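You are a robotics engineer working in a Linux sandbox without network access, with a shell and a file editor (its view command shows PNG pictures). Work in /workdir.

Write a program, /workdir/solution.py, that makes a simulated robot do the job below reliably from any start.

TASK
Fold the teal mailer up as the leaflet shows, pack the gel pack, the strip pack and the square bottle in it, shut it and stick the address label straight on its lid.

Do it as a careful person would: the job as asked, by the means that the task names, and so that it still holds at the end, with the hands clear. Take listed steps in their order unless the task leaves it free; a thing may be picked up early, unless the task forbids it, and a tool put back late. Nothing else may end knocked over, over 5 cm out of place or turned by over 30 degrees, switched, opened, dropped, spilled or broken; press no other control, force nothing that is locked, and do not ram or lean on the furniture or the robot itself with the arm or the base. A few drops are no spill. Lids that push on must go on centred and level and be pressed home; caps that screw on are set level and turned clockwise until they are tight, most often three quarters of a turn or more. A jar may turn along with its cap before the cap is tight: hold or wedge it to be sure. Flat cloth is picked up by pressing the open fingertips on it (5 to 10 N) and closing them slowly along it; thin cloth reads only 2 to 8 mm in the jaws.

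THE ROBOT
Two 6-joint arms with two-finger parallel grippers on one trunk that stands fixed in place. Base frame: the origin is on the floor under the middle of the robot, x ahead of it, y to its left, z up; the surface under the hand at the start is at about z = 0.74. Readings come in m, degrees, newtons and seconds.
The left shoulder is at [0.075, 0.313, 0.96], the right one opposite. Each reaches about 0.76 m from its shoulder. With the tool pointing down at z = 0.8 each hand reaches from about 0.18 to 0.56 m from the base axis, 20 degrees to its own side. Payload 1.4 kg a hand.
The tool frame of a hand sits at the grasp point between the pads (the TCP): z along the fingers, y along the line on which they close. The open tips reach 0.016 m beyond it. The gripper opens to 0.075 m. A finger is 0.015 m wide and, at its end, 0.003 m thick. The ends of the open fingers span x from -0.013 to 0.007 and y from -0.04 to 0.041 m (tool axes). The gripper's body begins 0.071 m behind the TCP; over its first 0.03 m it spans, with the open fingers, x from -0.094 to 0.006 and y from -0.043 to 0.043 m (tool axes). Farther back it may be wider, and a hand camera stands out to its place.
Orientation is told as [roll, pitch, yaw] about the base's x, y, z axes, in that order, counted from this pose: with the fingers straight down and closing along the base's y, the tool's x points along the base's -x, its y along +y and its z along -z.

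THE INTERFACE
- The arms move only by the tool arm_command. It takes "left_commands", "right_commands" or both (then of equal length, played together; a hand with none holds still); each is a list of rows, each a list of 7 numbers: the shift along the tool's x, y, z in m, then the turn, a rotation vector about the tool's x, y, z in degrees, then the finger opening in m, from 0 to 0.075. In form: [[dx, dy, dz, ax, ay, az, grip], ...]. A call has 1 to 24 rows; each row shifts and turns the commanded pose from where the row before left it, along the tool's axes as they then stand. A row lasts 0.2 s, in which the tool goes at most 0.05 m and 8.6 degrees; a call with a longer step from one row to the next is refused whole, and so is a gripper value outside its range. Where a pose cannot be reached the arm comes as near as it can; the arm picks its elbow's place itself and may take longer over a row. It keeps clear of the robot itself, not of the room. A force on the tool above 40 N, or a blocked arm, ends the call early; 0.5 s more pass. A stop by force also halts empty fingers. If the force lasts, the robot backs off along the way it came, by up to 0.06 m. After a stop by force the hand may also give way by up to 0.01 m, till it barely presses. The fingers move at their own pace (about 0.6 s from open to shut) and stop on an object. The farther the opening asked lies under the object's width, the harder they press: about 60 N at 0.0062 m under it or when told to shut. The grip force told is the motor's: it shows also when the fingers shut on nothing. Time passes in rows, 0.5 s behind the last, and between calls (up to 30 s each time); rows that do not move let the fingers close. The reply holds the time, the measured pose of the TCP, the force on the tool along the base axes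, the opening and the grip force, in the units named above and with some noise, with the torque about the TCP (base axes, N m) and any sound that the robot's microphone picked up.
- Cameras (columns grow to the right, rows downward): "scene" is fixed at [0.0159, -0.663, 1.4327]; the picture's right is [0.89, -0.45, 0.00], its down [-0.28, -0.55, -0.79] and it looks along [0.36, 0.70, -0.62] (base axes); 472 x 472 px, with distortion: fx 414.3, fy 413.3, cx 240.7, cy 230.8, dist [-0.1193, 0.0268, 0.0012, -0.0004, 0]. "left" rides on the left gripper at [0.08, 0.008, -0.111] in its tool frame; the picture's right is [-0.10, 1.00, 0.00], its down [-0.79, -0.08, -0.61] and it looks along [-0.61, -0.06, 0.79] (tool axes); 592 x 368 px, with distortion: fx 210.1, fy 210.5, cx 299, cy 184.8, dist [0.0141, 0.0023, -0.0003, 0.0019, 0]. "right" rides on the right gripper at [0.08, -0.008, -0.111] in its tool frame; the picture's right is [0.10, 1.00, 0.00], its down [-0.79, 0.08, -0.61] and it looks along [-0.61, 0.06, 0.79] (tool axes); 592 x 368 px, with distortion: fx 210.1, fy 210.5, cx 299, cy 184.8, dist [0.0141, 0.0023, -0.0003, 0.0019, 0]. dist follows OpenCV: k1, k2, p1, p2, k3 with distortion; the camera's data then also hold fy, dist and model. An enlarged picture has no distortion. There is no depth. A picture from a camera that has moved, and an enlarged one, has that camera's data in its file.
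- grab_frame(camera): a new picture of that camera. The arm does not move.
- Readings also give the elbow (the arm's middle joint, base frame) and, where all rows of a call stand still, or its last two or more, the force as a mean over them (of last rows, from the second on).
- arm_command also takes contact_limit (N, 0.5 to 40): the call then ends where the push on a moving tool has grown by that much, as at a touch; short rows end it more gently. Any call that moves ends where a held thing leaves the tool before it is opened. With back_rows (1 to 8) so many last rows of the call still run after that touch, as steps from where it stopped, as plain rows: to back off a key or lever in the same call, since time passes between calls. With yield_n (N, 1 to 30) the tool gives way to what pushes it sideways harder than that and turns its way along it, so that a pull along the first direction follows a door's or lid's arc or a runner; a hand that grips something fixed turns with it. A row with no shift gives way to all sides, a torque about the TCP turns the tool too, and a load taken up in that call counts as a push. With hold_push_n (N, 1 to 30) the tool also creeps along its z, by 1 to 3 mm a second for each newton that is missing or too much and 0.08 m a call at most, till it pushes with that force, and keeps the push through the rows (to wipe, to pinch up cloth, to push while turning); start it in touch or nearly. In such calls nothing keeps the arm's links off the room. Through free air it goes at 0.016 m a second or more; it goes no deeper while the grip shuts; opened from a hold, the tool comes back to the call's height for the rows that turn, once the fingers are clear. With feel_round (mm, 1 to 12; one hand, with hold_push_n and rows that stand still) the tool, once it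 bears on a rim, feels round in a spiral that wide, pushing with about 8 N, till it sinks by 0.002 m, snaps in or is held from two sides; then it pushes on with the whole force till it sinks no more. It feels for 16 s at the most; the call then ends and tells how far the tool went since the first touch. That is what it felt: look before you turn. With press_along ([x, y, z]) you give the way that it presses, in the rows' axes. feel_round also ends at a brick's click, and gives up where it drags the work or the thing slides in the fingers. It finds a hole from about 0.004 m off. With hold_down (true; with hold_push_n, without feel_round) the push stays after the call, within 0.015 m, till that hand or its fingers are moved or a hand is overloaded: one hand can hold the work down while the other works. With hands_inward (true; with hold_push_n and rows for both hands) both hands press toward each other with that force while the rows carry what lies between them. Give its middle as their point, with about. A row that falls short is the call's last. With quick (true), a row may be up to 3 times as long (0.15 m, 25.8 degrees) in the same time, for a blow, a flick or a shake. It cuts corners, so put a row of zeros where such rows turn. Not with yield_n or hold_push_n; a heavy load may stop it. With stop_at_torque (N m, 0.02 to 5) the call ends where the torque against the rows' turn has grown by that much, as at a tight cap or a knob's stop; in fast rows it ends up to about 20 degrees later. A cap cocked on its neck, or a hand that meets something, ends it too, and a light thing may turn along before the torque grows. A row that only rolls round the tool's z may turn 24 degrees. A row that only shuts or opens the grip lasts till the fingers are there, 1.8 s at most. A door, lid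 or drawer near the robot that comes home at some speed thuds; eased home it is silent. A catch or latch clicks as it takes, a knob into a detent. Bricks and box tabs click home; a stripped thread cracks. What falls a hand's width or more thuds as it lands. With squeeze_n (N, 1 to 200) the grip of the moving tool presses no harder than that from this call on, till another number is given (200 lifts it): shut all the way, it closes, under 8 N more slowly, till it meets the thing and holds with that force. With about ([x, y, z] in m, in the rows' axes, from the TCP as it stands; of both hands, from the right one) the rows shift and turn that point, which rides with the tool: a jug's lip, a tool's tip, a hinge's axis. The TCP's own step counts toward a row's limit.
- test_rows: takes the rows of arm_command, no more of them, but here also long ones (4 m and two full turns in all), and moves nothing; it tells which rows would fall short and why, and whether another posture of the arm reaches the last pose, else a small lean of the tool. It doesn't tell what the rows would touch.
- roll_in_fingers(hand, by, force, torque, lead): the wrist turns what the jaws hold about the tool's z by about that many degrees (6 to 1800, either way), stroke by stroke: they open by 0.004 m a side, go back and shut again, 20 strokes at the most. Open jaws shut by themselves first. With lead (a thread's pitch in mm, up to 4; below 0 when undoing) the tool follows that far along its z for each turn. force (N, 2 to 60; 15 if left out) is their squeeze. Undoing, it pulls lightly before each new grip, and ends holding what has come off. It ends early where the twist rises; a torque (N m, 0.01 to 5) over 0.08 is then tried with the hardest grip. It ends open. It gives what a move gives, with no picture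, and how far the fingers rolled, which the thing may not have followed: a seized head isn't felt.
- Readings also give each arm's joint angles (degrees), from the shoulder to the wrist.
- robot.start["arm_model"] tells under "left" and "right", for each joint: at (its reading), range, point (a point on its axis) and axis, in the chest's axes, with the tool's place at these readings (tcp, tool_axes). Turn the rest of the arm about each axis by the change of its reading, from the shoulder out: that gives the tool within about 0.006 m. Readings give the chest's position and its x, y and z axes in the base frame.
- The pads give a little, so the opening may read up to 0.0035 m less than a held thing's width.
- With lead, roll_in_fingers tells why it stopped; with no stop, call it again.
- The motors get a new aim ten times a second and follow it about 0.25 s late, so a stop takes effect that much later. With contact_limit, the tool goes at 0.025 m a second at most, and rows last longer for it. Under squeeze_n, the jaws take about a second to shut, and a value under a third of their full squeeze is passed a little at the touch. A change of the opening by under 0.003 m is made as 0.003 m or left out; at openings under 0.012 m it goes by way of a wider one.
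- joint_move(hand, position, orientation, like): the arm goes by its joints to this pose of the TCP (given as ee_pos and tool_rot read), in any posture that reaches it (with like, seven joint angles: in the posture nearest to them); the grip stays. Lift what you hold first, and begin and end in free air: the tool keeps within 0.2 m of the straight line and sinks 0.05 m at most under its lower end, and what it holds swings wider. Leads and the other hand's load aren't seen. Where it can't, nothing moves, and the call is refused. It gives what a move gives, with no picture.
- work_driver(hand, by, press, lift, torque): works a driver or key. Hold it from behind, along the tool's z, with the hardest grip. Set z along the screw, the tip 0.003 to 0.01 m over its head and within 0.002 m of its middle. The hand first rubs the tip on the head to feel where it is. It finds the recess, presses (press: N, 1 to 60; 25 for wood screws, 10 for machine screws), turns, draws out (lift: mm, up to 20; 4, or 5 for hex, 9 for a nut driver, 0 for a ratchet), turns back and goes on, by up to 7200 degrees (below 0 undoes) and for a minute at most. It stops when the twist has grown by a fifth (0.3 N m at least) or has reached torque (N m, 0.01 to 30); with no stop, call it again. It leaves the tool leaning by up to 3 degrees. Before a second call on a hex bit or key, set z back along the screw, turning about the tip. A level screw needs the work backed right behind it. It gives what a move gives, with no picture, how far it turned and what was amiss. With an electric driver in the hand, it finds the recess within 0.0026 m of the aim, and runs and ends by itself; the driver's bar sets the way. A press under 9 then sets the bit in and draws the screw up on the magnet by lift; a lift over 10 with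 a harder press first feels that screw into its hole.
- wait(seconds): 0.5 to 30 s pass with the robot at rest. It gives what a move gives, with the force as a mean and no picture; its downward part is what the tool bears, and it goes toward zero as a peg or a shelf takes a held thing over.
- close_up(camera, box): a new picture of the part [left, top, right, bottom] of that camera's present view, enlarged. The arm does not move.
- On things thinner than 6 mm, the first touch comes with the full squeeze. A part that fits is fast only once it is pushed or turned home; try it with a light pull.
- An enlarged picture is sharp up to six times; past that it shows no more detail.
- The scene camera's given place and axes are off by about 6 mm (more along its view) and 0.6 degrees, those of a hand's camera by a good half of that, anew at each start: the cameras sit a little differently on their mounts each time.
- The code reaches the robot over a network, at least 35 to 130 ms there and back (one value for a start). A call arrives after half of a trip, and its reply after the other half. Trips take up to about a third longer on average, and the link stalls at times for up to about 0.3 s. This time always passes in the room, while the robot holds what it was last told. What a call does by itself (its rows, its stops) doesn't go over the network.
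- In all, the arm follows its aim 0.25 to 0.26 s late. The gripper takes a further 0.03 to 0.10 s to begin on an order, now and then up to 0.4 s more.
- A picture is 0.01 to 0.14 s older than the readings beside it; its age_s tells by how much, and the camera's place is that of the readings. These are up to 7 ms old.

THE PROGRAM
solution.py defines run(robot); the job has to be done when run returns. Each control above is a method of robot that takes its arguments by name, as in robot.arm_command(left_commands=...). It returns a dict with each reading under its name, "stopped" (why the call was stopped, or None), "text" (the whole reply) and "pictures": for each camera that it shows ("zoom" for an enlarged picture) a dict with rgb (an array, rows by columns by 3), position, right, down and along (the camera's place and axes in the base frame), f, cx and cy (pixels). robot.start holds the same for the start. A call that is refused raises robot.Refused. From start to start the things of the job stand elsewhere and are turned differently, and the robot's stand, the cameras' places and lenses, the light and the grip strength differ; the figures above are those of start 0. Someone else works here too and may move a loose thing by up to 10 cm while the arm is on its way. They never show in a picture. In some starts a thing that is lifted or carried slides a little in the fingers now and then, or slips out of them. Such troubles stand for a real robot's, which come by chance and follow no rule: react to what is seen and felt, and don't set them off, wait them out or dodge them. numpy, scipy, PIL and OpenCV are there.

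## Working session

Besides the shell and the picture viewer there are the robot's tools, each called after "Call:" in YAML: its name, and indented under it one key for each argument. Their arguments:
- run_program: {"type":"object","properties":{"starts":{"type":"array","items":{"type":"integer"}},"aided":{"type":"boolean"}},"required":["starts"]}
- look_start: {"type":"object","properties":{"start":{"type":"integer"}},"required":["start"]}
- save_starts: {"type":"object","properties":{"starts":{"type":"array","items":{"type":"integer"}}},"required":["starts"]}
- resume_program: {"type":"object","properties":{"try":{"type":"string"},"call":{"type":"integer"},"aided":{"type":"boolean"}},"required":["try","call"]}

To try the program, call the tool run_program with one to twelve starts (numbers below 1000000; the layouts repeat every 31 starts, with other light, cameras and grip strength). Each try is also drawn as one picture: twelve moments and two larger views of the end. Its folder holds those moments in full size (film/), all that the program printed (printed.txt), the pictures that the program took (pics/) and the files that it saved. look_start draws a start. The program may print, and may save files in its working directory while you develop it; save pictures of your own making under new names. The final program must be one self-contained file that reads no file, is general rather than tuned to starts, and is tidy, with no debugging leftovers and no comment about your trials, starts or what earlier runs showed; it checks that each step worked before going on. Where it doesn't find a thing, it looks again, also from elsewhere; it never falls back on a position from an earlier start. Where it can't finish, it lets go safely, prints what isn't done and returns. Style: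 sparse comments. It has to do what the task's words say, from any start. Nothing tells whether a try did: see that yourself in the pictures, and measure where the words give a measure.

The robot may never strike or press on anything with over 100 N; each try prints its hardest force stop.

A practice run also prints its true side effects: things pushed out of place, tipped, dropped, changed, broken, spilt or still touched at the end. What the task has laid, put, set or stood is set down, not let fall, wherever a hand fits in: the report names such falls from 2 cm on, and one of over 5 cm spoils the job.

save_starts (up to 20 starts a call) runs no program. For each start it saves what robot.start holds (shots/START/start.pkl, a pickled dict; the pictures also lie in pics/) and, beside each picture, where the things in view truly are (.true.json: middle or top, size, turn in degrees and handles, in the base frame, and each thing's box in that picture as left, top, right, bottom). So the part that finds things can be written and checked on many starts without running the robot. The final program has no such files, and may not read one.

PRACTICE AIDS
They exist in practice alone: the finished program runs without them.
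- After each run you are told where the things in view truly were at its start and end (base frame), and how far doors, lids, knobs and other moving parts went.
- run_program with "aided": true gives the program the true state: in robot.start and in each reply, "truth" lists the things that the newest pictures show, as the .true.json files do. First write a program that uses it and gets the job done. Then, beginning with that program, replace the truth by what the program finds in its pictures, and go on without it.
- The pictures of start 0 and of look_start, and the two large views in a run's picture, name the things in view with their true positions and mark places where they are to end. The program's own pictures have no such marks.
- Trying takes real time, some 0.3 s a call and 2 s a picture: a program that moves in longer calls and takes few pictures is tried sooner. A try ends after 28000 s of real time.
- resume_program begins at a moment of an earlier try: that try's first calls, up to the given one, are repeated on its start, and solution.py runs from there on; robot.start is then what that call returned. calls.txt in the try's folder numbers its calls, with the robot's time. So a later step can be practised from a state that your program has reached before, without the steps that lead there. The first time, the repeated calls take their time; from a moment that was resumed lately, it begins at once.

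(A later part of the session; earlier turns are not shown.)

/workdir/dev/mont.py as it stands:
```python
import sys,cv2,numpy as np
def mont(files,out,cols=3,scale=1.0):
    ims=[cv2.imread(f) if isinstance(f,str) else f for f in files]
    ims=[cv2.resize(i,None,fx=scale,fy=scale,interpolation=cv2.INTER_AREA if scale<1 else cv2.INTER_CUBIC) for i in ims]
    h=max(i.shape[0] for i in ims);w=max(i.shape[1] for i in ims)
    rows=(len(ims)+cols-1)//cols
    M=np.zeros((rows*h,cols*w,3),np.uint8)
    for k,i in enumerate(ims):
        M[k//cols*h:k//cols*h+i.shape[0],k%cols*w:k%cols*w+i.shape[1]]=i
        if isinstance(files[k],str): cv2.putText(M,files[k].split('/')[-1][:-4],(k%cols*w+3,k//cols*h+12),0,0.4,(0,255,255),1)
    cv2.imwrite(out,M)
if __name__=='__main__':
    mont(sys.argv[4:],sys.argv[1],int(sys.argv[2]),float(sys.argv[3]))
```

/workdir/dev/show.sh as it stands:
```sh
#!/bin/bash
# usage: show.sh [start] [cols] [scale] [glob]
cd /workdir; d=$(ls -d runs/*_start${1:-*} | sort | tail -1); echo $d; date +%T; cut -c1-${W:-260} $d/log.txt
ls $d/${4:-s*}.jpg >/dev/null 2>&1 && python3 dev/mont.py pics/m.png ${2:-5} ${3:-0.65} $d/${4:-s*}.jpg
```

```bash
cd /workdir; dev/show.sh 2 2 0.8 | grep -v calib
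```

```text
runs/020_start2
18:54:26
[4] blank 0.87
[4] fit 0.74
[4] fit 0.68
[4] fit 0.66
[25] r at [ 42.7 -12.    0.7] goal [ 40. -10.   3.] F [-0.3  0.3 -7.8] w 69.7
[26] r at [ 45.8 -94.7   2. ] goal [ 43.7 -93.4   3. ] F [ 0.2 -2.3 -5.4] w 69.7 [0.416, 0.007, 0.742] -93.0 t0 
[28] [373.2   0.6 740. ] 0.27 [373.2   0.6 740. ] [0.416, 0.007, 0.742] -93.0 t0 
[30] l at [-41.2  -1.6   1.4] goal [-40.   0.   3.] F [  1.   -0.3 -13.3] w 0.0
[30] SAVED cal
[32]    ! arm_command None ["right hand out of reach, approached as far as the arm can: row 2 (row 2: the arm would meet the robot's body; short by 0.016 m and 0.0 degrees)"]
[32] 0 0 r at [  81.8 -106.9   15.9] goal [  80. -104.    0.] F [ -9.1   3.8 -22.5] w 0.0
[33]    ! arm_command None ["right hand out of reach, approached as far as the arm can: row 1 (row 1: the arm would meet the robot's body; short by 0.011 m and 0.0 degrees)"]
[33] -10 0 r at [  81.8 -106.9   15.9] goal [  80. -100.  -10.] F [-12.3   5.5 -30. ] w 0.0
[34]    ! arm_command None ["right hand out of reach, approached as far as the arm can: row 1 (row 1: the arm would meet the robot's body; short by 0.012 m and 1.0 degrees)"]
[34] -20 0 r at [  81.9 -106.9   15.8] goal [ 80. -96. -20.] F [-15.6   7.1 -37.3] w 0.0
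[35]    ! arm_command None ["right hand out of reach, approached as far as the arm can: row 1 (row 1: the arm would meet the robot's body; short by 0.01 m and 0.0 degrees)"]
[35] -30 0 r at [  81.9 -106.9   15.8] goal [ 80. -92. -30.] F [-19.1   8.8 -45.9] w 0.0
[36] a [0.416, 0.007, 0.741] -93.0 t0  | 
[37] 0
[40] 0,-0 r at [114.3  65.3  72.4] goal [132.5  77.   33.3] F [ -1.6   1.7 -10.5] w 0.0
[41] 0,-0
[42] 0,-0
[44] arc 120 0,-0 -> 0,-0
[47] arc 120 0,-0 -> 0,-0
[50] arc 120 0,-0 -> 0,-0
[53] arc 120 0,-0 -> 0,-0
[57] arc 120 0,-0 -> 0,-0
[59] arc 185 0,-0 -> 0,-0
[62] arc 185 0,-0 -> 0,-0
[65] arc 185 0,-0 -> 0,-0
[68] arc 185 0,-0 -> 0,-0
[69] 0,-0
[70] b [0.416, 0.006, 0.741] -93.0 t0  | 
[70] real 305.38 cpu 4.64
```

```bash
cd /workdir; ls; wc -l src/* dev/* exp/*; cat src/a_geom.py src/b_arm.py
```

```text
dev
exp
pics
runs
shots
solution.py
src
start0
    83 src/a_geom.py
   174 src/b_arm.py
    75 src/c_model.py
   290 src/d_sight.py
    46 src/e_job.py
     7 dev/build.py
   534 dev/calib.pkl
    68 dev/calib.py
    36 dev/calib2.py
    72 dev/devtools.py
    20 dev/geom.py
     3 dev/lib.py
    13 dev/mont.py
    16 dev/rect.py
     4 dev/show.sh
    13 dev/summ.py
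    20 dev/sysid.py
    16 dev/sysid2.py
    24 dev/sysid3.py
    10 dev/t.py
    24 dev/tips.py
    11 dev/top.py
    25 exp/e1.py
    40 exp/e10.py
    35 exp/e11.py
    38 exp/e12.py
    34 exp/e2.py
    43 exp/e3.py
    43 exp/e4.py
    24 exp/e5.py
    41 exp/e6.py
    29 exp/e7.py
    45 exp/e8.py
    22 exp/e9.py
  1978 total
"""Folds the teal mailer, packs it, shuts it and labels it. Lengths in mm, angles in degrees."""
import cv2
import numpy as np
from scipy.optimize import least_squares
from scipy.spatial.transform import Rotation

X, Y, Z = np.eye(3)
DOWN = np.diag([-1.0, 1.0, -1.0])
TABLE = 740.0


class Failure(Exception):
    pass


# ---------------------------------------------------------------- geometry

def vec(*a):
    return np.array(a, float)


def unit(v):
    v = np.asarray(v, float)
    return v / np.maximum(np.linalg.norm(v, axis=-1, keepdims=True), 1e-12)


def sin(a):
    return np.sin(np.radians(a))


def cos(a):
    return np.cos(np.radians(a))


def bearing(v):
    return float(np.degrees(np.arctan2(v[1], v[0])))


def wrap(a, period=360.0):
    return (a + period / 2) % period - period / 2


def turn(rotvec):
    return cv2.Rodrigues(np.radians(np.asarray(rotvec, float)))[0]


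def rotvec(R):
    return Rotation.from_matrix(R[:3, :3]).as_rotvec(degrees=True)


def pose(p=(0, 0, 0), R=None):
    T = np.eye(4)
    T[:3, 3] = p
    if R is not None:
        T[:3, :3] = R[:3, :3]
    return T


def inv(T):
    return pose(-T[:3, :3].T @ T[:3, 3], T[:3, :3].T)


def apply(T, points):
    return np.asarray(points, float) @ T[:3, :3].T + T[:3, 3]


def about(point, rv):
    R = turn(rv)
    return pose(point - R @ point, R)


def flat(x, y, yaw, z=TABLE):
    return pose((x, y, z), turn(Z * yaw))


def shifted(T, d):
    return pose(T[:3, 3] + d, T)


def blend(A, B, t):
    return pose(A[:3, 3] + t * (B[:3, 3] - A[:3, 3]), A[:3, :3] @ turn(t * rotvec(inv(A) @ B)))


# ---------------------------------------------------------------- arms

WRIST = vec(-44.0, 0, -166.3)
TIP = vec(0, 0, 16.0)
UPPER, FORE, FORE_RISE, DROP = 264.0, np.hypot(245, 60), bearing((245, 60)), 74.0
LOW = vec(-140, -88, 20, -88, -88, -118)
HIGH = vec(140, 118, 175, 88, 88, 118)
STIFFNESS = vec(80, 80, 80, 10, 11, 10) * np.radians(1000)
FRICTION = vec(0.24, 0.54, 0.45, 0.31, 0.37, 0.33)
SIDE = {'left': 1, 'right': -1}


def forward(side, q):
    """Pose of the fingertips for joint angles q."""
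    pitch, rise = q[1] + q[2] + q[3] - 180, 90 + FORE_RISE - q[1] - q[2]
    r = 20 + UPPER * sin(q[1]) + FORE * cos(rise) - DROP * sin(pitch)
    z = 960 + UPPER * cos(q[1]) + FORE * sin(rise) - DROP * cos(pitch)
    R = turn(Z * q[0]) @ turn(Y * pitch) @ turn(X * q[4]) @ turn(Z * q[5]) @ DOWN
    return pose(vec(60 + r * cos(q[0]), 300 * side + r * sin(q[0]), z) + R @ (TIP - WRIST), R)


def inverse(side, T):
    """Joint angles for a fingertip pose, and the room left to the nearest limit."""
    w = apply(T, WRIST - TIP) - (60, 300 * side, 960)
    swing = bearing(w)
    R = turn(-Z * swing) @ T[:3, :3] @ DOWN
    pitch = bearing((R[2, 2], R[0, 2]))
    lean = -np.degrees(np.arcsin(np.clip(R[1, 2], -1, 1)))
    r, z = np.hypot(w[0], w[1]) - 20 + DROP * sin(pitch), w[2] + DROP * cos(pitch)
    d = np.hypot(r, z)
    up = bearing((r, z)) + np.degrees(np.arccos(min(1, (UPPER ** 2 + d * d - FORE ** 2) / (2 * UPPER * d))))
    rise = bearing((r - UPPER * cos(up), z - UPPER * sin(up)))
    q = vec(swing, 90 - up, FORE_RISE + up - rise, pitch + 90 - FORE_RISE + rise, lean, bearing((R[1, 1], R[1, 0])))
    return q, min((q - LOW).min(), (HIGH - q).min()) + min(0, UPPER + FORE - d)


def levers(side, q):
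    """The torque on each joint for a unit push of the fingertips along x, y and z."""
    return np.array([forward(side, q + d)[:3, 3] - forward(side, q)[:3, 3] for d in np.eye(6) / 100]) * np.degrees(100)


class Aim:
    """A waypoint: the pose of the fingertips, their opening and the force with which they push."""

    def __init__(self, T, grip=None, push=(0, 0, 0)):
        self.T, self.grip, self.push = T, grip, np.array(push, float)


class Arm:
    """One arm. Its poses are those of the point between the fingertips."""

    def __init__(self, name, reading):
        self.name, self.side = name, SIDE[name]
        self.bias, self.slack = np.zeros(6), np.zeros(6)
        self.note(reading)
        self.grip = min(75.0, self.width)
        self.restart(self.read)

    def note(self, reading):
        R = Rotation.from_euler('xyz', reading[self.name + '_tool_rot'], degrees=True).as_matrix() @ DOWN
        self.read = pose(np.array(reading[self.name + '_ee_pos']) * 1000, R) @ pose(TIP)
        self.width = reading[self.name + '_grip_width'] * 1000

    def restart(self, T):
        self.sent, self.wanted, self.push = T, T, np.zeros(3)

    def to_true(self, T, bias=None):
        q = inverse(self.side, T)[0]
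        return forward(self.side, q + (self.bias if bias is None else bias)) @ inv(forward(self.side, q)) @ T

    def to_read(self, T):
        return self.to_true(T, -self.bias)

    def room(self, T):
        return inverse(self.side, self.to_read(T))[1]

    @property
    def at(self):
        return self.to_true(self.read)

    @property
    def goal(self):
        return self.to_true(self.wanted)

    @property
    def force(self):
        """The push of the fingertips, from how far the soft joints have given."""
        q = inverse(self.side, self.read)[0]
        given = inverse(self.side, self.sent)[0] - q
        A = levers(self.side, q) / (STIFFNESS * FRICTION)[:, None]
        return np.linalg.lstsq(A, given / FRICTION, rcond=None)[0]

    def commands(self, stations):
        """Poses to command so that the joints, with their give and friction, pass through these stations."""
        last, out = inverse(self.side, self.read)[0], []
        for T, grip, push in stations:
            q, room = inverse(self.side, T)
            if room < -1:
                raise Failure(f'the {self.name} arm cannot reach far enough')
            self.slack, last = np.clip(self.slack + (q - last) / 0.25, -1, 1), q
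            give = levers(self.side, q) @ push / STIFFNESS if push.any() else 0
            out.append((forward(self.side, np.clip(q + FRICTION * self.slack + give, LOW, HIGH)), grip))
        return out


def row(A, B, grip):
    step = pose(TIP) @ inv(A) @ B @ pose(-TIP)
    return [*map(float, step[:3, 3] / 1000), *map(float, rotvec(step)), float(np.clip(grip, 0, 75)) / 1000]


def rows_needed(A, B, speed, spin):
    step = row(A, B, 0)
    return max(np.linalg.norm(step[:3]) * 5000 / speed, np.linalg.norm(step[3:6]) * 5 / spin)


class Body:
    """Sends fingertip paths of one or both arms to the robot."""

    def __init__(self, robot):
        self.robot = robot
        self.left, self.right = Arm('left', robot.start), Arm('right', robot.start)

    def note(self, reply):
        self.left.note(reply)
        self.right.note(reply)
        return reply

    def move(self, paths, speed=150, spin=32, rest=0, **options):
        """paths: arm -> list of poses or aims; the lists are played in step."""
        stations = {arm: [(arm.wanted, arm.grip, arm.push)] for arm in paths}
        for k in range(max(map(len, paths.values()))):
            legs, n = {}, 1
            for arm, path in paths.items():
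                A, g, f = stations[arm][-1]
                aim = path[min(k, len(path) - 1)]
                aim = aim if isinstance(aim, Aim) else Aim(aim)
                B = arm.to_read(aim.T)
                n = max(n, rows_needed(A, B, speed, spin), np.linalg.norm(aim.push - f) / 3)
                legs[arm] = A, B, g, g if aim.grip is None else aim.grip, f, aim.push
            n = int(np.ceil(n - 1e-6))
            for arm, (A, B, g, h, f, e) in legs.items():
                stations[arm] += [(blend(A, B, t), g + (h - g) * t, f + (e - f) * t) for t in np.arange(1, n + 1) / n]
        tracks = {arm: [(arm.sent, arm.grip)] + arm.commands(s[1:] + s[-1:] * rest) for arm, s in stations.items()}
        rows = {arm: [] for arm in paths}
        for i in range(1, len(next(iter(tracks.values())))):
            n = int(max(rows_needed(t[i - 1][0], t[i][0], 240, 42) for t in tracks.values())) + 1
            for arm, t in tracks.items():
                steps = [blend(t[i - 1][0], t[i][0], j / n) for j in range(n + 1)]
                rows[arm] += [row(A, B, t[i][1]) for A, B in zip(steps, steps[1:])]
        for arm in paths:
            arm.sent, (arm.wanted, arm.grip, arm.push) = tracks[arm][-1][0], stations[arm][-1]
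        for i in range(0, len(rows[arm]), 24):
            part = {arm.name + '_commands': r[i:i + 24] for arm, r in rows.items()}
            reply = self.note(self.robot.arm_command(**part, **options))
            if reply['stopped']:
                for arm in paths:
                    arm.restart(arm.read)
                break
        return reply

    def jump(self, arm, T):
        """A move by the joints, which also renews the commanded pose."""
        goal = arm.to_read(T)
        angles = Rotation.from_matrix(goal[:3, :3] @ DOWN).as_euler('xyz', degrees=True)
        try:
            reply = self.robot.joint_move(hand=arm.name, position=(apply(goal, -TIP) / 1000).tolist(),
                                          orientation=angles.tolist())
        except self.robot.Refused:
            return False
        self.note(reply)
        arm.restart(arm.read if reply['stopped'] else goal)
        return not reply['stopped']
```

```bash
cd /workdir; cat src/c_model.py src/d_sight.py src/e_job.py
```

```text
# ---------------------------------------------------------------- the mailer
# Its frame: origin under the middle of the floor, x to the right, y toward the lid.

HALF = 1.5


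def mirrored(half):
    return half + [(-x, y) for x, y in half[::-1]]


def die_cut():
    """name -> (parent, point on the crease, outward direction, outline) in the flat blank."""
    ear = [(95, 56.8), (139.5, 56.8), (143.3, 61), (143.3, 93), (119, 107.3), (95, 109)]
    wing = [(87, 114.3), (92, 114.7), (100, 117.3), (110, 124.5), (120, 135), (128.5, 146.5), (135, 157),
            (135, 191.7), (87, 208.8)]
    flap = [(81.8, 216), (81.8, 246), (80, 254.5), (75.4, 260.7), (69.2, 265), (61, 267)]
    panels = {'floor': (None, (0, 0), (0, 0), mirrored([(98.3, -54), (98.3, 54)])),
              'front': ('floor', (0, -54), (0, -1), mirrored([(95, -111.3), (95, -54)])),
              'back': ('floor', (0, 54), (0, 1), mirrored([(95, 54), (95, 112)])),
              'lid': ('back', (0, 112), (0, 1), mirrored([(87, 112), (87, 216)])),
              'flap': ('lid', (0, 216), (0, 1), mirrored(flap))}
    for s in (1, -1):
        parts = {'front ear': ('front', 95, [(x, -y) for x, y in ear[::-1]]),
                 'back ear': ('back', 95, ear),
                 'wing': ('lid', 87, wing),
                 'outer': ('floor', 98.3, [(98.3, -55), (156.3, -55), (156.3, 55), (98.3, 55)]),
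                 'top': (('outer', s), 156.3, [(156.3, -51), (163, -50.7), (163, 50.7), (156.3, 51)]),
                 'inner': (('top', s), 163, [(163, -50.7), (218.1, -48.4), (218.1, 48.4), (163, 50.7)])}
        for name, (parent, at, outline) in parts.items():
            panels[name, s] = parent, (s * at, 0), (s, 0), [(s * x, y) for x, y in outline[::s]]
    return {name: (parent, vec(*at, HALF), vec(*out, 0), np.array([(*p, HALF) for p in outline]))
            for name, (parent, at, out, outline) in panels.items()}


PANELS = die_cut()
NAMES = list(PANELS)
CREASES = NAMES[1:]


def frames(angles):
    """Where the folds take each panel, in the mailer's frame."""
    out = {'floor': np.eye(4)}
    for name in CREASES:
        parent, at, outward, _ = PANELS[name]
        out[name] = out[parent] @ about(at, vec(outward[1], -outward[0], 0) * angles.get(name, 0))
    return out


def cut_edges(step=4.0):
    """Points along the cut edges: panel index, place and outward direction."""
    found = []
    for k, (name, (_, _, _, outline)) in enumerate(PANELS.items()):
        for a, b in zip(outline, np.roll(outline, -1, 0)):
            n, d = int(np.linalg.norm(b - a) / step), unit(b - a)
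            out = vec(d[1], -d[0], 0)
            for t in (np.arange(n) + 0.5) / max(n, 1):
                p = a + t * (b - a)
                joined = any(cv2.pointPolygonTest(o[3][:, :2].astype('f4'), tuple((p + out / 2)[:2]), False) >= 0
                             for o in PANELS.values())
                notch, tab = name == 'front' and abs(p[0]) < 12, abs(p[0]) > 218 and 16 < abs(p[1]) < 40
                if not (joined or notch or tab):
                    found.append((k, p, out))
    for s in (1, -1):
        for t in (1, -1):
            for y in (21, 26, 31, 36):
                found += [(0, vec(s * 88.8, t * y, HALF), s * X), (0, vec(s * 93.6, t * y, HALF), -s * X)]
            found += [(0, vec(s * 91.2, t * 16.8, HALF), t * Y), (0, vec(s * 91.2, t * 39.6, HALF), -t * Y)]
    for a in (30, 60, 90, 120, 150):
        found.append((1, vec(10.4 * cos(a), 10.4 * sin(a) - 111.3, HALF), -vec(cos(a), sin(a), 0)))
    return [np.array(column) for column in zip(*found)]


EDGE_PANEL, EDGE_AT, EDGE_OUT = cut_edges()


# ---------------------------------------------------------------- seeing

def given_pose(picture):
    u, _, v = np.linalg.svd(np.array([picture['right'], picture['down'], picture['along']]).T)
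    return pose(np.array(picture['position']) * 1000, u @ v)


def sample(image, uv):
    uv = np.clip(uv, -50, 5000).astype('f4')
    grid = uv if uv.ndim == 3 else uv[None]
    out = cv2.remap(image, grid[..., 0], grid[..., 1], cv2.INTER_LINEAR, borderMode=cv2.BORDER_REPLICATE)
    return out if uv.ndim == 3 else out[0]


def hand_parts(width):
    """The gripper as convex point sets in the fingertip frame."""
    def block(xs, ys, zs):
        return np.array([(x, y, z) for x in xs for y in ys for z in zs], float)

    parts = [block((-94, 6), (-48, 48), (-117, -80)), block((-76, -12), (-32, 32), (-215, -117)),
             block((66, 100), (-22, 22), (-150, -115)), block((-20, 70), (-8, 8), (-140, -120))]
    cuts = [(0, -6, 3), (-22, -24, 8), (-45, -48, 18), (-62, -92, 27), (-80, -94, 28)]
    for s in (1, -1):
        rings = [block((x, 6), (s * width / 2, s * (width / 2 + t)), (z,)) for z, x, t in cuts]
        parts += [np.vstack(pair) for pair in zip(rings, rings[1:])]
    return parts


class Shot:
    def __init__(self, camera, picture, body):
        self.camera, self.picture = camera, picture
        self.rgb = np.asarray(picture['rgb'], 'f4')
        r, g, b = cv2.split(self.rgb)
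        self.teal = g - r - np.maximum(0, b - g)
        self.light = (r + g + b) / 3
        self.card = (cv2.blur(self.teal, (3, 3)) > 0.2 * cv2.blur(g, (3, 3)) + 3).astype('f4')
        self.given = given_pose(picture)
        self.hands = {arm.name: (arm.read, arm.width) for arm in (body.left, body.right)}
        self.T = self.given

    def project(self, points, T=None):
        c = self.picture
        d = apply(inv(self.T if T is None else T), points)
        z = np.maximum(d[..., 2], 1)
        x, y = d[..., 0] / z, d[..., 1] / z
        k1, k2, p1, p2, _ = c.get('dist', [0] * 5)
        r2 = np.minimum(x * x + y * y, 3.5)
        g = 1 + k1 * r2 + k2 * r2 * r2
        return np.stack([c['f'] * (x * g + 2 * p1 * x * y + p2 * (r2 + 2 * np.minimum(x * x, 4))) + c['cx'],
                         c.get('fy', c['f']) * (y * g + p1 * (r2 + 2 * np.minimum(y * y, 4)) + 2 * p2 * x * y)
                         + c['cy']], -1)

    def rays(self, uv):
        c = self.picture
        K = np.array([[c['f'], 0, c['cx']], [0, c.get('fy', c['f']), c['cy']], [0, 0, 1]])
        xy = cv2.undistortPoints(np.asarray(uv, float).reshape(-1, 1, 2), K, np.array(c.get('dist', [0.0] * 5)))[:, 0]
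        return np.c_[xy, np.ones(len(xy))] @ self.T[:3, :3].T

    def on_level(self, uv, z):
        d = self.rays(uv)
        return self.T[:3, 3] + d * ((z - self.T[2, 3]) / d[:, 2:])

    def within(self, uv, border=4):
        h, w = self.teal.shape
        return (uv[..., 0] > border) & (uv[..., 0] < w - border) & (uv[..., 1] > border) & (uv[..., 1] < h - border)


def through_card(eye, points, placed, own):
    """Which points are hidden from the eye by another panel."""
    hidden = np.zeros(len(points), bool)
    for k, name in enumerate(NAMES):
        back = inv(placed[k])
        e, p = apply(back, eye), apply(back, points)
        t = (HALF - e[2]) / (p[:, 2] - e[2] + 1e-9)
        hit = e[:2] + t[:, None] * (p - e)[:, :2]
        corners = PANELS[name][3][:, :2]
        along = unit(np.roll(corners, -1, 0) - corners)
        normal = np.c_[along[:, 1], -along[:, 0]]
        inside = (hit @ normal.T - (corners * normal).sum(1)).max(1) < 2
        hidden |= inside & (t > 0) & (t < 1) & (own != k)
    return hidden


class Sight:
    """Keeps one estimate of the joint offsets, the camera mounts, the mailer's place and its folds."""
    BIAS = {'left': slice(0, 6), 'right': slice(6, 12)}
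    MOUNT = {'left': slice(12, 18), 'right': slice(18, 24), 'scene': slice(24, 30)}
    PLACE, FOLDS, SIZE = slice(30, 36), slice(36, 52), 52
    PLAY = vec(0.17, 0.1, 0.15, 0.2, 0.12, 0.25)

    def __init__(self, robot, body):
        self.robot, self.body = robot, body
        self.x = np.zeros(self.SIZE)
        spread = [1, 1, 1, 2, 2, 2.5] * 2 + [3, 3, 3, 0.4, 0.4, 0.4] * 2 + [7, 7, 12, 0.7, 0.7, 0.7] + [0.01] * 22
        self.P = np.diag(np.square(spread))
        self.mount = {name: inv(getattr(body, name).read) @ given_pose(robot.start['pictures'][name]) for name in SIDE}

    def place_of(self, x):
        px, py, yaw, lift, *tilt = x[self.PLACE]
        return flat(px, py, yaw, TABLE + lift) @ pose(R=turn((*tilt, 0)))

    @property
    def place(self):
        return self.place_of(self.x)

    @property
    def folds(self):
        return dict(zip(CREASES, self.x[self.FOLDS]))

    def reset(self, i, value, spread):
        self.P[i, :] = self.P[:, i] = 0
        self.x[i], self.P[i, i] = value, spread ** 2

    def expect(self, name, angle, spread):
        self.reset(self.FOLDS.start + CREASES.index(name), angle, spread)

    def expect_place(self, T, spread):
        for k, (value, scale) in enumerate(((T[0, 3], 1), (T[1, 3], 1), (bearing(T[:, 0]), 0.5))):
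            self.reset(self.PLACE.start + k, value, spread * scale)

    def camera_of(self, shot, x, play=0):
        m = x[self.MOUNT[shot.camera]]
        fix = pose(m[:3], turn(m[3:]))
        if shot.camera == 'scene':
            return shot.given @ fix
        hand = getattr(self.body, shot.camera).to_true(shot.hands[shot.camera][0], x[self.BIAS[shot.camera]] + play)
        return hand @ self.mount[shot.camera] @ fix

    def shoot(self, camera, box=None):
        if box is None:
            picture = self.robot.grab_frame(camera=camera)['pictures'][camera]
        else:
            picture = self.robot.close_up(camera=camera, box=[int(v) for v in box])['pictures']['zoom']
        shot = Shot(camera, picture, self.body)
        shot.T = self.camera_of(shot, self.x)
        return shot

    def zoom(self, camera, points, margin=8):
        """An enlarged picture around these points."""
        whole = Shot(camera, self.robot.start['pictures'][camera], self.body)
        uv = whole.project(points, self.camera_of(whole, self.x))
        size = np.array(whole.teal.shape[::-1])
        low, high = np.clip(uv.min(0) - margin, 0, size), np.clip(uv.max(0) + margin, 0, size)
        span = size * max(((high - low) / size).max(), 0.17)
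        if span[0] > 0.85 * size[0]:
            return self.shoot(camera)
        corner = np.clip((low + high - span) / 2, 0, size - span)
        return self.shoot(camera, [*corner, *(corner + span)])

    def hand_mask(self, shot, grow=5):
        mask = np.zeros(shot.teal.shape, 'u1')
        for name, (read, width) in shot.hands.items():
            T = getattr(self.body, name).to_true(read)
            for k, part in enumerate(hand_parts(width)):
                points = apply(T, part)
                if (name != shot.camera or k not in (1, 2, 3)) and apply(inv(shot.T), points)[:, 2].min() > 5:
                    cv2.fillConvexPoly(mask, cv2.convexHull(np.clip(shot.project(points), -3e3, 3e3).astype('i4')), 1)
        return cv2.dilate(mask, np.ones((grow, grow), 'u1')).astype('f4')

    def keep(self, x, P):
        self.x, self.P = x[:self.SIZE].copy(), P[:self.SIZE, :self.SIZE].copy()
        for name in SIDE:
            getattr(self.body, name).bias = self.x[self.BIAS[name]].copy()

    def see_fingertips(self, arm):
        """Finds how the camera sits on its mount from the tips of the open fingers."""
        tips = np.array([(4.5, s * (arm.width / 2 + 1), 0) for s in (1, -1)])
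        shot = self.zoom(arm.name, apply(arm.at, tips), 30)
        level = np.percentile(shot.rgb[..., 1], 70)
        dark = cv2.morphologyEx((cv2.blur(shot.rgb[..., 1], (3, 3)) < 0.6 * level).astype('u1'), cv2.MORPH_OPEN,
                                np.ones((5, 5), 'u1'))
        _, blobs = cv2.connectedComponents(dark)
        seen = []
        for tip in tips:
            end, root = shot.project(apply(arm.at, [tip, tip + (-4, np.sign(tip[1]) * 3, -28)]))
            u, v = np.clip(root, 0, np.array(dark.shape[::-1]) - 1).astype(int)
            pixels = np.argwhere(blobs == blobs[v, u])[:, ::-1]
            reach = pixels @ unit(end - root)
            seen.append(pixels[reach > reach.max() - 3].mean(0) + 2 * unit(end - root))
            if not dark[v, u] or np.linalg.norm(seen[-1] - end) > 0.085 * shot.picture['f']:
                return False

        def miss(x):
            return (shot.project(apply(arm.to_true(arm.read, x[self.BIAS[arm.name]]), tips),
                                 self.camera_of(shot, x)) - seen).ravel() / 1.5

        J = np.array([(miss(self.x + d) - miss(self.x)) * 100 for d in np.eye(self.SIZE) / 100]).T
        S = np.linalg.inv(J @ self.P @ J.T + np.eye(4))
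        if miss(self.x) @ S @ miss(self.x) > 25:
            return False
        gain = self.P @ J.T @ S
        self.keep(self.x - gain @ miss(self.x), self.P - gain @ J @ self.P)
        return True

    def find_blank(self, shots):
        """Searches the whole table for the flat blank; returns the share of it that was seen."""
        cell = 5.0
        gx, gy = np.meshgrid(np.arange(-150, 1100, cell), np.arange(-750, 750, cell), indexing='ij')
        votes, count = np.zeros(gx.shape, 'f4'), np.zeros(gx.shape, 'f4')
        for shot in shots:
            uv = shot.project(np.dstack([gx, gy, 0 * gx + TABLE]))
            bare = ((shot.rgb[..., 0] > 1.1 * shot.rgb[..., 2]) & (shot.light > 80)).astype('f4')
            vote = sample(shot.card - bare, uv) * shot.within(uv)
            votes, count = votes + vote, count + abs(vote)
        votes /= np.maximum(count, 1)
        best = 0, None
        for yaw in range(0, 360, 3):
            stencil = np.zeros((113, 113), 'f4')
            for panel in PANELS.values():
                corners = (panel[3] @ turn(Z * yaw).T)[:, 1::-1] / cell + 56
                cv2.fillConvexPoly(stencil, np.round(corners).astype('i4'), 1)
            _, score, _, (j, i) = cv2.minMaxLoc(cv2.matchTemplate(votes, stencil / stencil.sum(), cv2.TM_CCORR))
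            if score > best[0]:
                best = score, flat(gx[i + 56, 0], gy[0, j + 56], yaw)
        if best[1] is not None:
            self.expect_place(best[1], 20)
        return best[0]

    def panels_of(self, x):
        place = self.place_of(x)
        return np.array([place @ T for T in frames(dict(zip(CREASES, x[self.FOLDS]))).values()])

    def match_edges(self, shot, placed, reach):
        """Pairs visible points of the cut edges with edges in the picture."""
        eye = shot.T[:3, 3]
        T = placed[EDGE_PANEL]
        world = np.einsum('nij,nj->ni', T[:, :3, :3], EDGE_AT) + T[:, :3, 3]
        face = np.sign(((eye - world) * T[:, :3, 2]).sum(1))[:, None] * HALF
        local, world = EDGE_AT + face * Z, world + face * T[:, :3, 2]
        out = np.einsum('nij,nj->ni', T[:, :3, :3], EDGE_OUT)
        uv = shot.project(world)
        along = shot.project(world + np.cross(T[:, :3, 2], out)) - uv
        n = unit(np.c_[along[:, 1], -along[:, 0]])
        n *= np.sign(((shot.project(world + out) - uv) * n).sum(1))[:, None]
        ok = shot.within(uv) & ~through_card(eye, world, placed, EDGE_PANEL) & (sample(shot.masked, uv) < 0.5)
        steps = np.arange(-reach, reach + 0.1, 0.5)
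        line, d = uv[:, None] + n[:, None] * steps[:, None], n[:, None]
        drop = sample(shot.teal, line - d) - sample(shot.teal, line + d)
        fair = (sample(shot.card, line - 2.5 * d) > 0.5) & (sample(shot.card, line + 2.5 * d) < 0.5) \
            & (sample(shot.masked, line + 2 * d) < 0.5) & shot.within(line)
        k = (drop * fair * (1 - 0.4 * abs(steps) / reach)).argmax(1)
        peak = (drop * fair)[np.arange(len(k)), k]
        w = np.maximum(drop - peak[:, None] / 2, 0) * (abs(steps - steps[k][:, None]) < 2)
        found = uv + n * ((w * steps).sum(1) / (w.sum(1) + 1e-9))[:, None]
        shown = ok.sum()
        ok &= peak > 8
        return EDGE_PANEL[ok], local[ok], found[ok], n[ok], shown

    def fit(self, shots, reaches=(10, 7, 5, 3, 3)):
        """Fits the estimate to the pictures; returns the share of the visible outline that agrees."""
        size = self.SIZE + 6 * len(shots)
        x = prior = np.r_[self.x, np.zeros(size - self.SIZE)]
        weight = np.diag(np.r_[np.zeros(self.SIZE), np.tile(self.PLAY, len(shots)) ** -2.0])
        weight[:self.SIZE, :self.SIZE] = np.linalg.inv(self.P)

        def cameras(x):
            return [self.camera_of(shot, x, play) for shot, play in zip(shots, x[self.SIZE:].reshape(-1, 6))]

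        def misses(eyes, placed):
            out = []
            for shot, eye, (k, local, found, n, _) in zip(shots, eyes, pairs):
                world = np.einsum('nij,nj->ni', placed[k, :3, :3], local) + placed[k, :3, 3]
                out.append(((shot.project(world, eye) - found) * n).sum(1))
            return np.concatenate(out)

        for shot, eye in zip(shots, cameras(x)):
            shot.T = eye
            shot.masked = self.hand_mask(shot)
        for reach in reaches:
            eyes, placed = cameras(x), self.panels_of(x)
            for shot, eye in zip(shots, eyes):
                shot.T = eye
            pairs = [self.match_edges(shot, placed, reach) for shot in shots]
            r = misses(eyes, placed)
            J = np.array([(misses(eyes, self.panels_of(x + d)) if self.PLACE.start <= i < self.SIZE else
                           misses(cameras(x + d), placed)) - r for i, d in enumerate(np.eye(size) / 100)]).T * 100
            step = np.zeros(size)
            for scale in (reach, reach / 2, reach / 4, reach / 5):
                w = 1 / (1 + ((r + J @ step) / scale) ** 2) / (0.6 * reach) ** 2
                H = weight + J.T @ (J * w[:, None])
                step = -np.linalg.solve(H, weight @ (x - prior) + J.T @ (w * r))
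            x = x + step
        for shot, eye in zip(shots, cameras(x)):
            shot.T = eye
        share = (abs(r + J @ step) < 1.5).sum() / max(40, sum(pair[4] for pair in pairs))
        if share > 0.4:
            self.keep(x, np.linalg.inv(H))
        return share


# ---------------------------------------------------------------- the job

def hand(p, yaw, lean=0.0, toward=None):
    """Fingertips at p, the sloping side of the fingers toward yaw, the tips leaning toward a bearing."""
    toward = yaw if toward is None else toward
    return pose(p, turn(vec(sin(toward), -cos(toward), 0) * lean) @ turn(Z * yaw) @ DOWN)


class Job:
    def __init__(self, robot):
        self.robot = robot
        self.body = Body(robot)
        self.left, self.right = self.body.left, self.body.right
        self.sight = Sight(robot, self.body)

    def go(self, arm, *path, **options):
        return self.body.move({arm: list(path)}, **options)

    def rest_pose(self, arm):
        return hand((300, 270 * arm.side, 940), -45 * arm.side, 25)

    def survey(self):
        arms = self.left, self.right
        self.body.move({arm: [Aim(self.rest_pose(arm), 0)] for arm in arms}, speed=200)
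        shots = [self.sight.shoot(camera) for camera in ('scene', 'left', 'right')]
        log('blank', self.sight.find_blank(shots))
        for shot in shots:
            log('fit', self.sight.fit([shot], (24, 18, 12, 8, 5, 3, 3)))
        for arm in arms:
            self.calibrate(arm)

    def calibrate(self, arm):
        centre, s, tips = apply(self.sight.place, (0, 40, 0)), arm.side, False
        ahead = bearing(centre - (60, 300 * s, 0))
        for back, height, yaw, lean, toward in ((60, 110, 0, 25, 0), (30, 70, -60, 25, -40), (10, 60, 0, 15, 0),
                                                (50, 70, 70, 25, 50)):
            p = centre + (-back * cos(ahead), -back * sin(ahead), height)
            T = hand(p, ahead + s * yaw, lean, ahead + s * toward)
            while arm.room(T) < 5:
                T = shifted(T, (-10 * cos(ahead), -10 * sin(ahead), 0))
            self.go(arm, Aim(T, 0 if tips else 75), rest=1)
            tips = tips or self.sight.see_fingertips(arm)
            log('calib', tips, self.sight.fit([self.sight.shoot(arm.name)], (14, 10, 6, 4, 3)))
        self.go(arm, Aim(self.rest_pose(arm), 0))
```

```bash
cd /workdir; cat dev/devtools.py dev/build.py dev/show.sh dev/lib.py; cat exp/e12.py; cat exp/e8.py
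```

```text
import pickle, time, traceback
np.set_printoptions(precision=1, suppress=True, linewidth=200)
_LOG = open('log.txt', 'w')
class Spy:
    def __init__(self, robot):
        self.r = robot; self.start = robot.start; self.Refused = robot.Refused; self.n = 0; self.truth = {}; self.last = robot.start
        self.take(robot.start)
    def take(self, r):
        self.fresh = {t['name']: t for t in r.get('truth', [])}
        self.truth.update(self.fresh)
    def __getattr__(self, name):
        def call(**k):
            self.n += 1
            r = getattr(self.r, name)(**k)
            self.take(r)
            if 'clock' in r: self.last = r
            odd = [l for l in r['text'].split('\n') if not l.startswith(('left_', 'right_', 'chest', 'clock', 'right joints', 'left joints')) and 'times; it has' not in l and l.strip()]
            if (odd or r['stopped']) and name not in ('grab_frame',): log('   !', name, r['stopped'], odd)
            return r
        return call
SPY = None
def log(*a):
    a = [round(float(v), 2) if isinstance(v, (float, np.floating)) else v for v in a]
    print(f'[{SPY.n}]' if SPY else '', *a, file=_LOG, flush=True)
SHORT = {'teal mailer ' + k: v for k, v in {'front wall': 'front', 'back wall': 'back', 'lid': 'lid', 'tuck flap': 'flap'}.items()}
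for _s, _n in ((1, 'right'), (-1, 'left')):
    for _k, _v in {'front ear': 'front ear', 'back ear': 'back ear', 'lid wing': 'wing', 'outer wall': 'outer', 'wall top': 'top', 'inner wall': 'inner'}.items():
        SHORT[f'teal mailer {_n} {_k}'] = (_v, _s)
def nm(n): return n if isinstance(n, str) else {'front ear': 'fe', 'back ear': 'be', 'wing': 'w', 'outer': 'o', 'top': 't', 'inner': 'i'}[n[0]] + 'LR'[n[1] > 0]
def true_folds(fresh=True): return {SHORT[k]: t['now'] for k, t in (SPY.fresh if fresh else SPY.truth).items() if k in SHORT}
def truth_line():
    m = SPY.truth.get('teal mailer')
    if not m: return ''
    return f"{m['centre']} {m['yaw']} t{m['tilt']} " + ' '.join(f'{nm(k)}={v:.0f}' for k, v in true_folds().items() if abs(v) > .5)
def state(job, arm):
    B = inv(job.sight.place)
    return f"{arm.name[0]} at {apply(B, arm.at[:3, 3])} goal {apply(B, arm.goal[:3, 3])} F {B[:3, :3] @ arm.force} w {arm.width:.1f}"
def snap(job, tag, cams=('scene',), focus=None, arm=None):
    got = {}
    for cam in cams:
        if cam == 'scene':
            c, r = focus or ((0, 40, 40), 170)
            shot = job.sight.zoom('scene', apply(job.sight.place, vec(*c) + r * np.vstack([np.eye(3), -np.eye(3)]) * (1, 1, .6)), 0)
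        else: shot = job.sight.shoot(cam)
        got.update(SPY.fresh)
        im = np.ascontiguousarray(shot.rgb[..., ::-1]).astype('u1')
        if cam != 'scene': im = np.ascontiguousarray(im[::-1, ::-1])
        cv2.imwrite(f's{SPY.n:03d}_{tag}.jpg', im)
    SPY.fresh = got
    log(tag, truth_line(), '|', state(job, arm) if arm else '')
def save(job, tag):
    d = {k: v for k, v in vars(job).items() if k not in ('robot', 'body', 'left', 'right', 'sight')}
    pickle.dump(dict(n=SPY.n, job=d, left=vars(job.left), right=vars(job.right), x=job.sight.x, P=job.sight.P, mount=job.sight.mount,
                     pictures={c: {**p, 'rgb': np.asarray(p['rgb']).shape} for c, p in SPY.start['pictures'].items()}), open(f'state_{tag}.pkl', 'wb'))
    log('SAVED', tag)
def restore(blob):
    import base64
    d = pickle.loads(base64.b64decode(blob))
    r = SPY.wait(seconds=0.5)
    SPY.start = {**r, 'pictures': {c: {**p, 'rgb': np.zeros(p['rgb'], 'u1')} for c, p in d['pictures'].items()}}
    job = Job(SPY)
    vars(job).update(d['job']); vars(job.left).update(d['left']); vars(job.right).update(d['right'])
    job.sight.mount = d['mount']; job.sight.keep(d['x'], d['P']); job.body.note(r)
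    return job
def run(robot):
    global SPY
    SPY = Spy(robot); t0 = time.time()
    try:
        experiment(restore(BLOB) if BLOB else Job(SPY))
    except Exception:
        log(traceback.format_exc()); print('EXC')
    log('real', time.time() - t0, 'cpu', time.process_time())
import sys,glob,base64,pickle
src=''.join(open(f).read() for f in sorted(glob.glob('src/*.py')))
blob=None
if len(sys.argv)>2:
    raw=open(sys.argv[2],'rb').read();blob=base64.b64encode(raw);print('resume at call',pickle.loads(raw)['n'])
open('solution.py','w').write(src+open('dev/devtools.py').read()+f'\nBLOB={blob!r}\n'+open(sys.argv[1]).read())
compile(open('solution.py').read(),'s','exec')
#!/bin/bash
# usage: show.sh [start] [cols] [scale] [glob]
cd /workdir; d=$(ls -d runs/*_start${1:-*} | sort | tail -1); echo $d; date +%T; cut -c1-${W:-260} $d/log.txt
ls $d/${4:-s*}.jpg >/dev/null 2>&1 && python3 dev/mont.py pics/m.png ${2:-5} ${3:-0.65} $d/${4:-s*}.jpg
import glob,pickle,sys
exec(''.join(open(f).read() for f in sorted(glob.glob('/workdir/src/*.py'))))
np.set_printoptions(precision=2,suppress=True,linewidth=200)
def experiment(job):
    S=job.sight;L,R=job.left,job.right
    job.survey()
    def F(x,y,z): return S.place[:3,:3]@vec(x,y,z)
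    def H(x,y,z,yaw=90,lean=0,toward=180): return S.place@hand((x,y,z),yaw,lean,toward)
    def ang(name): f=true_folds();return ','.join(f'{f.get(n,-9):.0f}' for n in name)
    goal=flat(372,0,-90)
    G=hand((40,-10,3),90,10,90)
    job.go(R,Aim(S.place@shifted(G,(0,0,40)),70),S.place@G,Aim(S.place@G,70,(0,0,-6)));log(state(job,R))
    d=unit(goal[:3,3]-S.place[:3,3]);start=R.at;B=S.place
    job.go(R,Aim(S.place@G,70,d*2.5+(0,0,-6)),Aim(goal@G,70,d*2.5+(0,0,-6)),speed=60);log(state(job,R),truth_line())
    end=R.at
    job.go(R,Aim(end,70,(0,0,-3)),shifted(end,(0,0,5)),Aim(shifted(end,(0,0,70)),0))
    S.expect_place(end@inv(start)@B,6);log(S.place[:3,3],S.fit([S.shoot('right')]),S.place[:3,3],truth_line())
    job.go(R,H(150,0,100))
    T=H(-40,0,3,60,25,20)
    job.go(L,shifted(T,(0,0,40)),T,Aim(T,0,(0,0,-12)));log(state(job,L))
    save(job,'cal')
    job.go(R,H(80,-104,40,60,15,120))
    for z in(0,-10,-20,-30):
        job.go(R,H(80,-104-z*.4,z,60,15,120));log(z,ang(['front']),state(job,R))
    snap(job,'a',('right',))
    job.go(R,H(80,-104,40,60,15,120));log(ang(['front']))
    n=[('back ear',1),'back']
    job.go(R,H(155,77,30,90,-5),H(155,77,15,90,-5))
    job.go(R,Aim(H(151,77,0,90,-5),0,F(0,0,-1.5)),Aim(H(146,77,0,90,-5),0,F(-2,0,-1)),Aim(H(146,77,0,90,-5),0,F(-4.5,0,-.5)),speed=40)
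    job.go(R,*[Aim(H(98+48*cos(a),77,48*sin(a),90,-5),0,F(-4.5*cos(a),0,-4.5*sin(a))+F(-sin(a),0,cos(a))*a/40) for a in np.arange(4,45,4)],speed=20);log(ang(n),state(job,R))
    job.go(R,H(160,77,35,90,20),H(155,77,1,90,35));log(ang(n))
    job.go(R,H(135,77,1,90,35),H(122,77,12,90,25),speed=50);log(ang(n))
    def arc(a0,a1,hold):
        job.go(R,*[Aim(H(98+30*cos(a),77,3+30*sin(a),90,10),0,F(-sin(a),0,cos(a))*a/100) for a in np.linspace(a0,a1,8)],speed=70)
        a=ang(n)
        while hold>0: job.robot.wait(seconds=min(30,hold));hold-=30
        job.go(R,*[H(98+30*cos(a),77,3+30*sin(a),90,10) for a in np.linspace(a1,30,6)],speed=100)
        log('arc',a1,a,'->',ang(n))
    for a1,hold in((120,0),(120,3),(120,10),(120,30),(120,60),(185,0),(185,3),(185,10),(185,30)): arc(30,a1,hold)
    job.robot.wait(seconds=30);log(ang(n))
    snap(job,'b',('right',))
def experiment(job):
    S=job.sight;L,R=job.left,job.right
    job.survey()
    B=S.place
    job.go(L,B@hand((-50,0,40),-10+45,10,10),B@hand((-50,0,3),-10+45,10,10))
    job.go(L,Aim(L.goal,0,(0,0,-20)));log(state(job,L))
    save(job,'cal')
    def H(x,y,z,lean=0): return S.place@hand((x,y,z),90,lean,180)
    def F(x,z): return S.place[:3,:3]@vec(x,0,z)
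    def tip(): return apply(inv(S.place),R.at[:3,3])
    def ang(name): f=true_folds();return ','.join(f'{f.get(n,-9):.0f}' for n in name)
    def scoop(name,y,hinge,edge,push,angles):
        job.go(R,H(edge+11,y,50),H(edge+11,y,20));log(state(job,R))
        S.expect_place(S.place,3);S.fit([S.shoot('right')])
        job.go(R,Aim(H(edge+9,y,0),0,F(0,-1.5)),Aim(H(edge+3,y,0),0,F(-2,-1)),Aim(H(edge+3,y,0),0,F(-push,0)),speed=40)
        r=edge-hinge;out=[]
        for a in angles:
            job.go(R,Aim(H(hinge+3+r*cos(a),y,r*sin(a)),0,F(-push*cos(a)-sin(a),-push*sin(a)+cos(a))),speed=30)
            out.append(f"{a}->{tip()[[0,2]]}F{(S.place[:3,:3].T@R.force)[[0,2]]} {ang(name)}")
        log(name[0],push,'\n    '+'\n    '.join(out))
    def arc(name,y,hinge,r,a0,a1,hold=0):
        job.go(R,*[Aim(H(hinge+r*cos(a)+3,y,2+r*sin(a)),0,F(-sin(a),cos(a))*a/60) for a in np.linspace(a0,a1,8)],speed=70)
        a=ang(name);st=state(job,R)
        if hold: job.robot.wait(seconds=hold)
        job.go(R,*[H(hinge+r*cos(a)+3,y,2+r*sin(a)) for a in np.linspace(a1,a0,6)],speed=100)
        log('arc',a1,hold,a,'->',ang(name),st)
    n=[('back ear',1),'back']
    scoop(n,77,95,143,8,(0,10,20,30,40,50))
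    job.go(R,H(160,77,40),H(160,77,2));log(ang(n))
    job.go(R,H(140,77,2),H(125,77,14),speed=40);log(ang(n))
    arc(n,77,95,28,25,90)
    arc(n,77,95,28,30,90,15)
    arc(n,77,95,28,30,120)
    arc(n,77,95,28,30,150)
    arc(n,77,95,28,30,185)
    snap(job,'a',('right',))
    job.robot.wait(seconds=15);log(ang(n))
    arc(n,77,95,28,30,200,5)
    job.go(R,H(140,77,80))
    job.go(R,H(200,0,80));snap(job,'b',('right',))
    n=[('inner',1),('top',1),('outer',1)]
    scoop(n,0,160,218,8,(0,10,20,30,40,50,60))
    snap(job,'c',('right',))
    job.go(R,H(240,0,55));snap(job,'e',('right',))
    save(job,'a')
```

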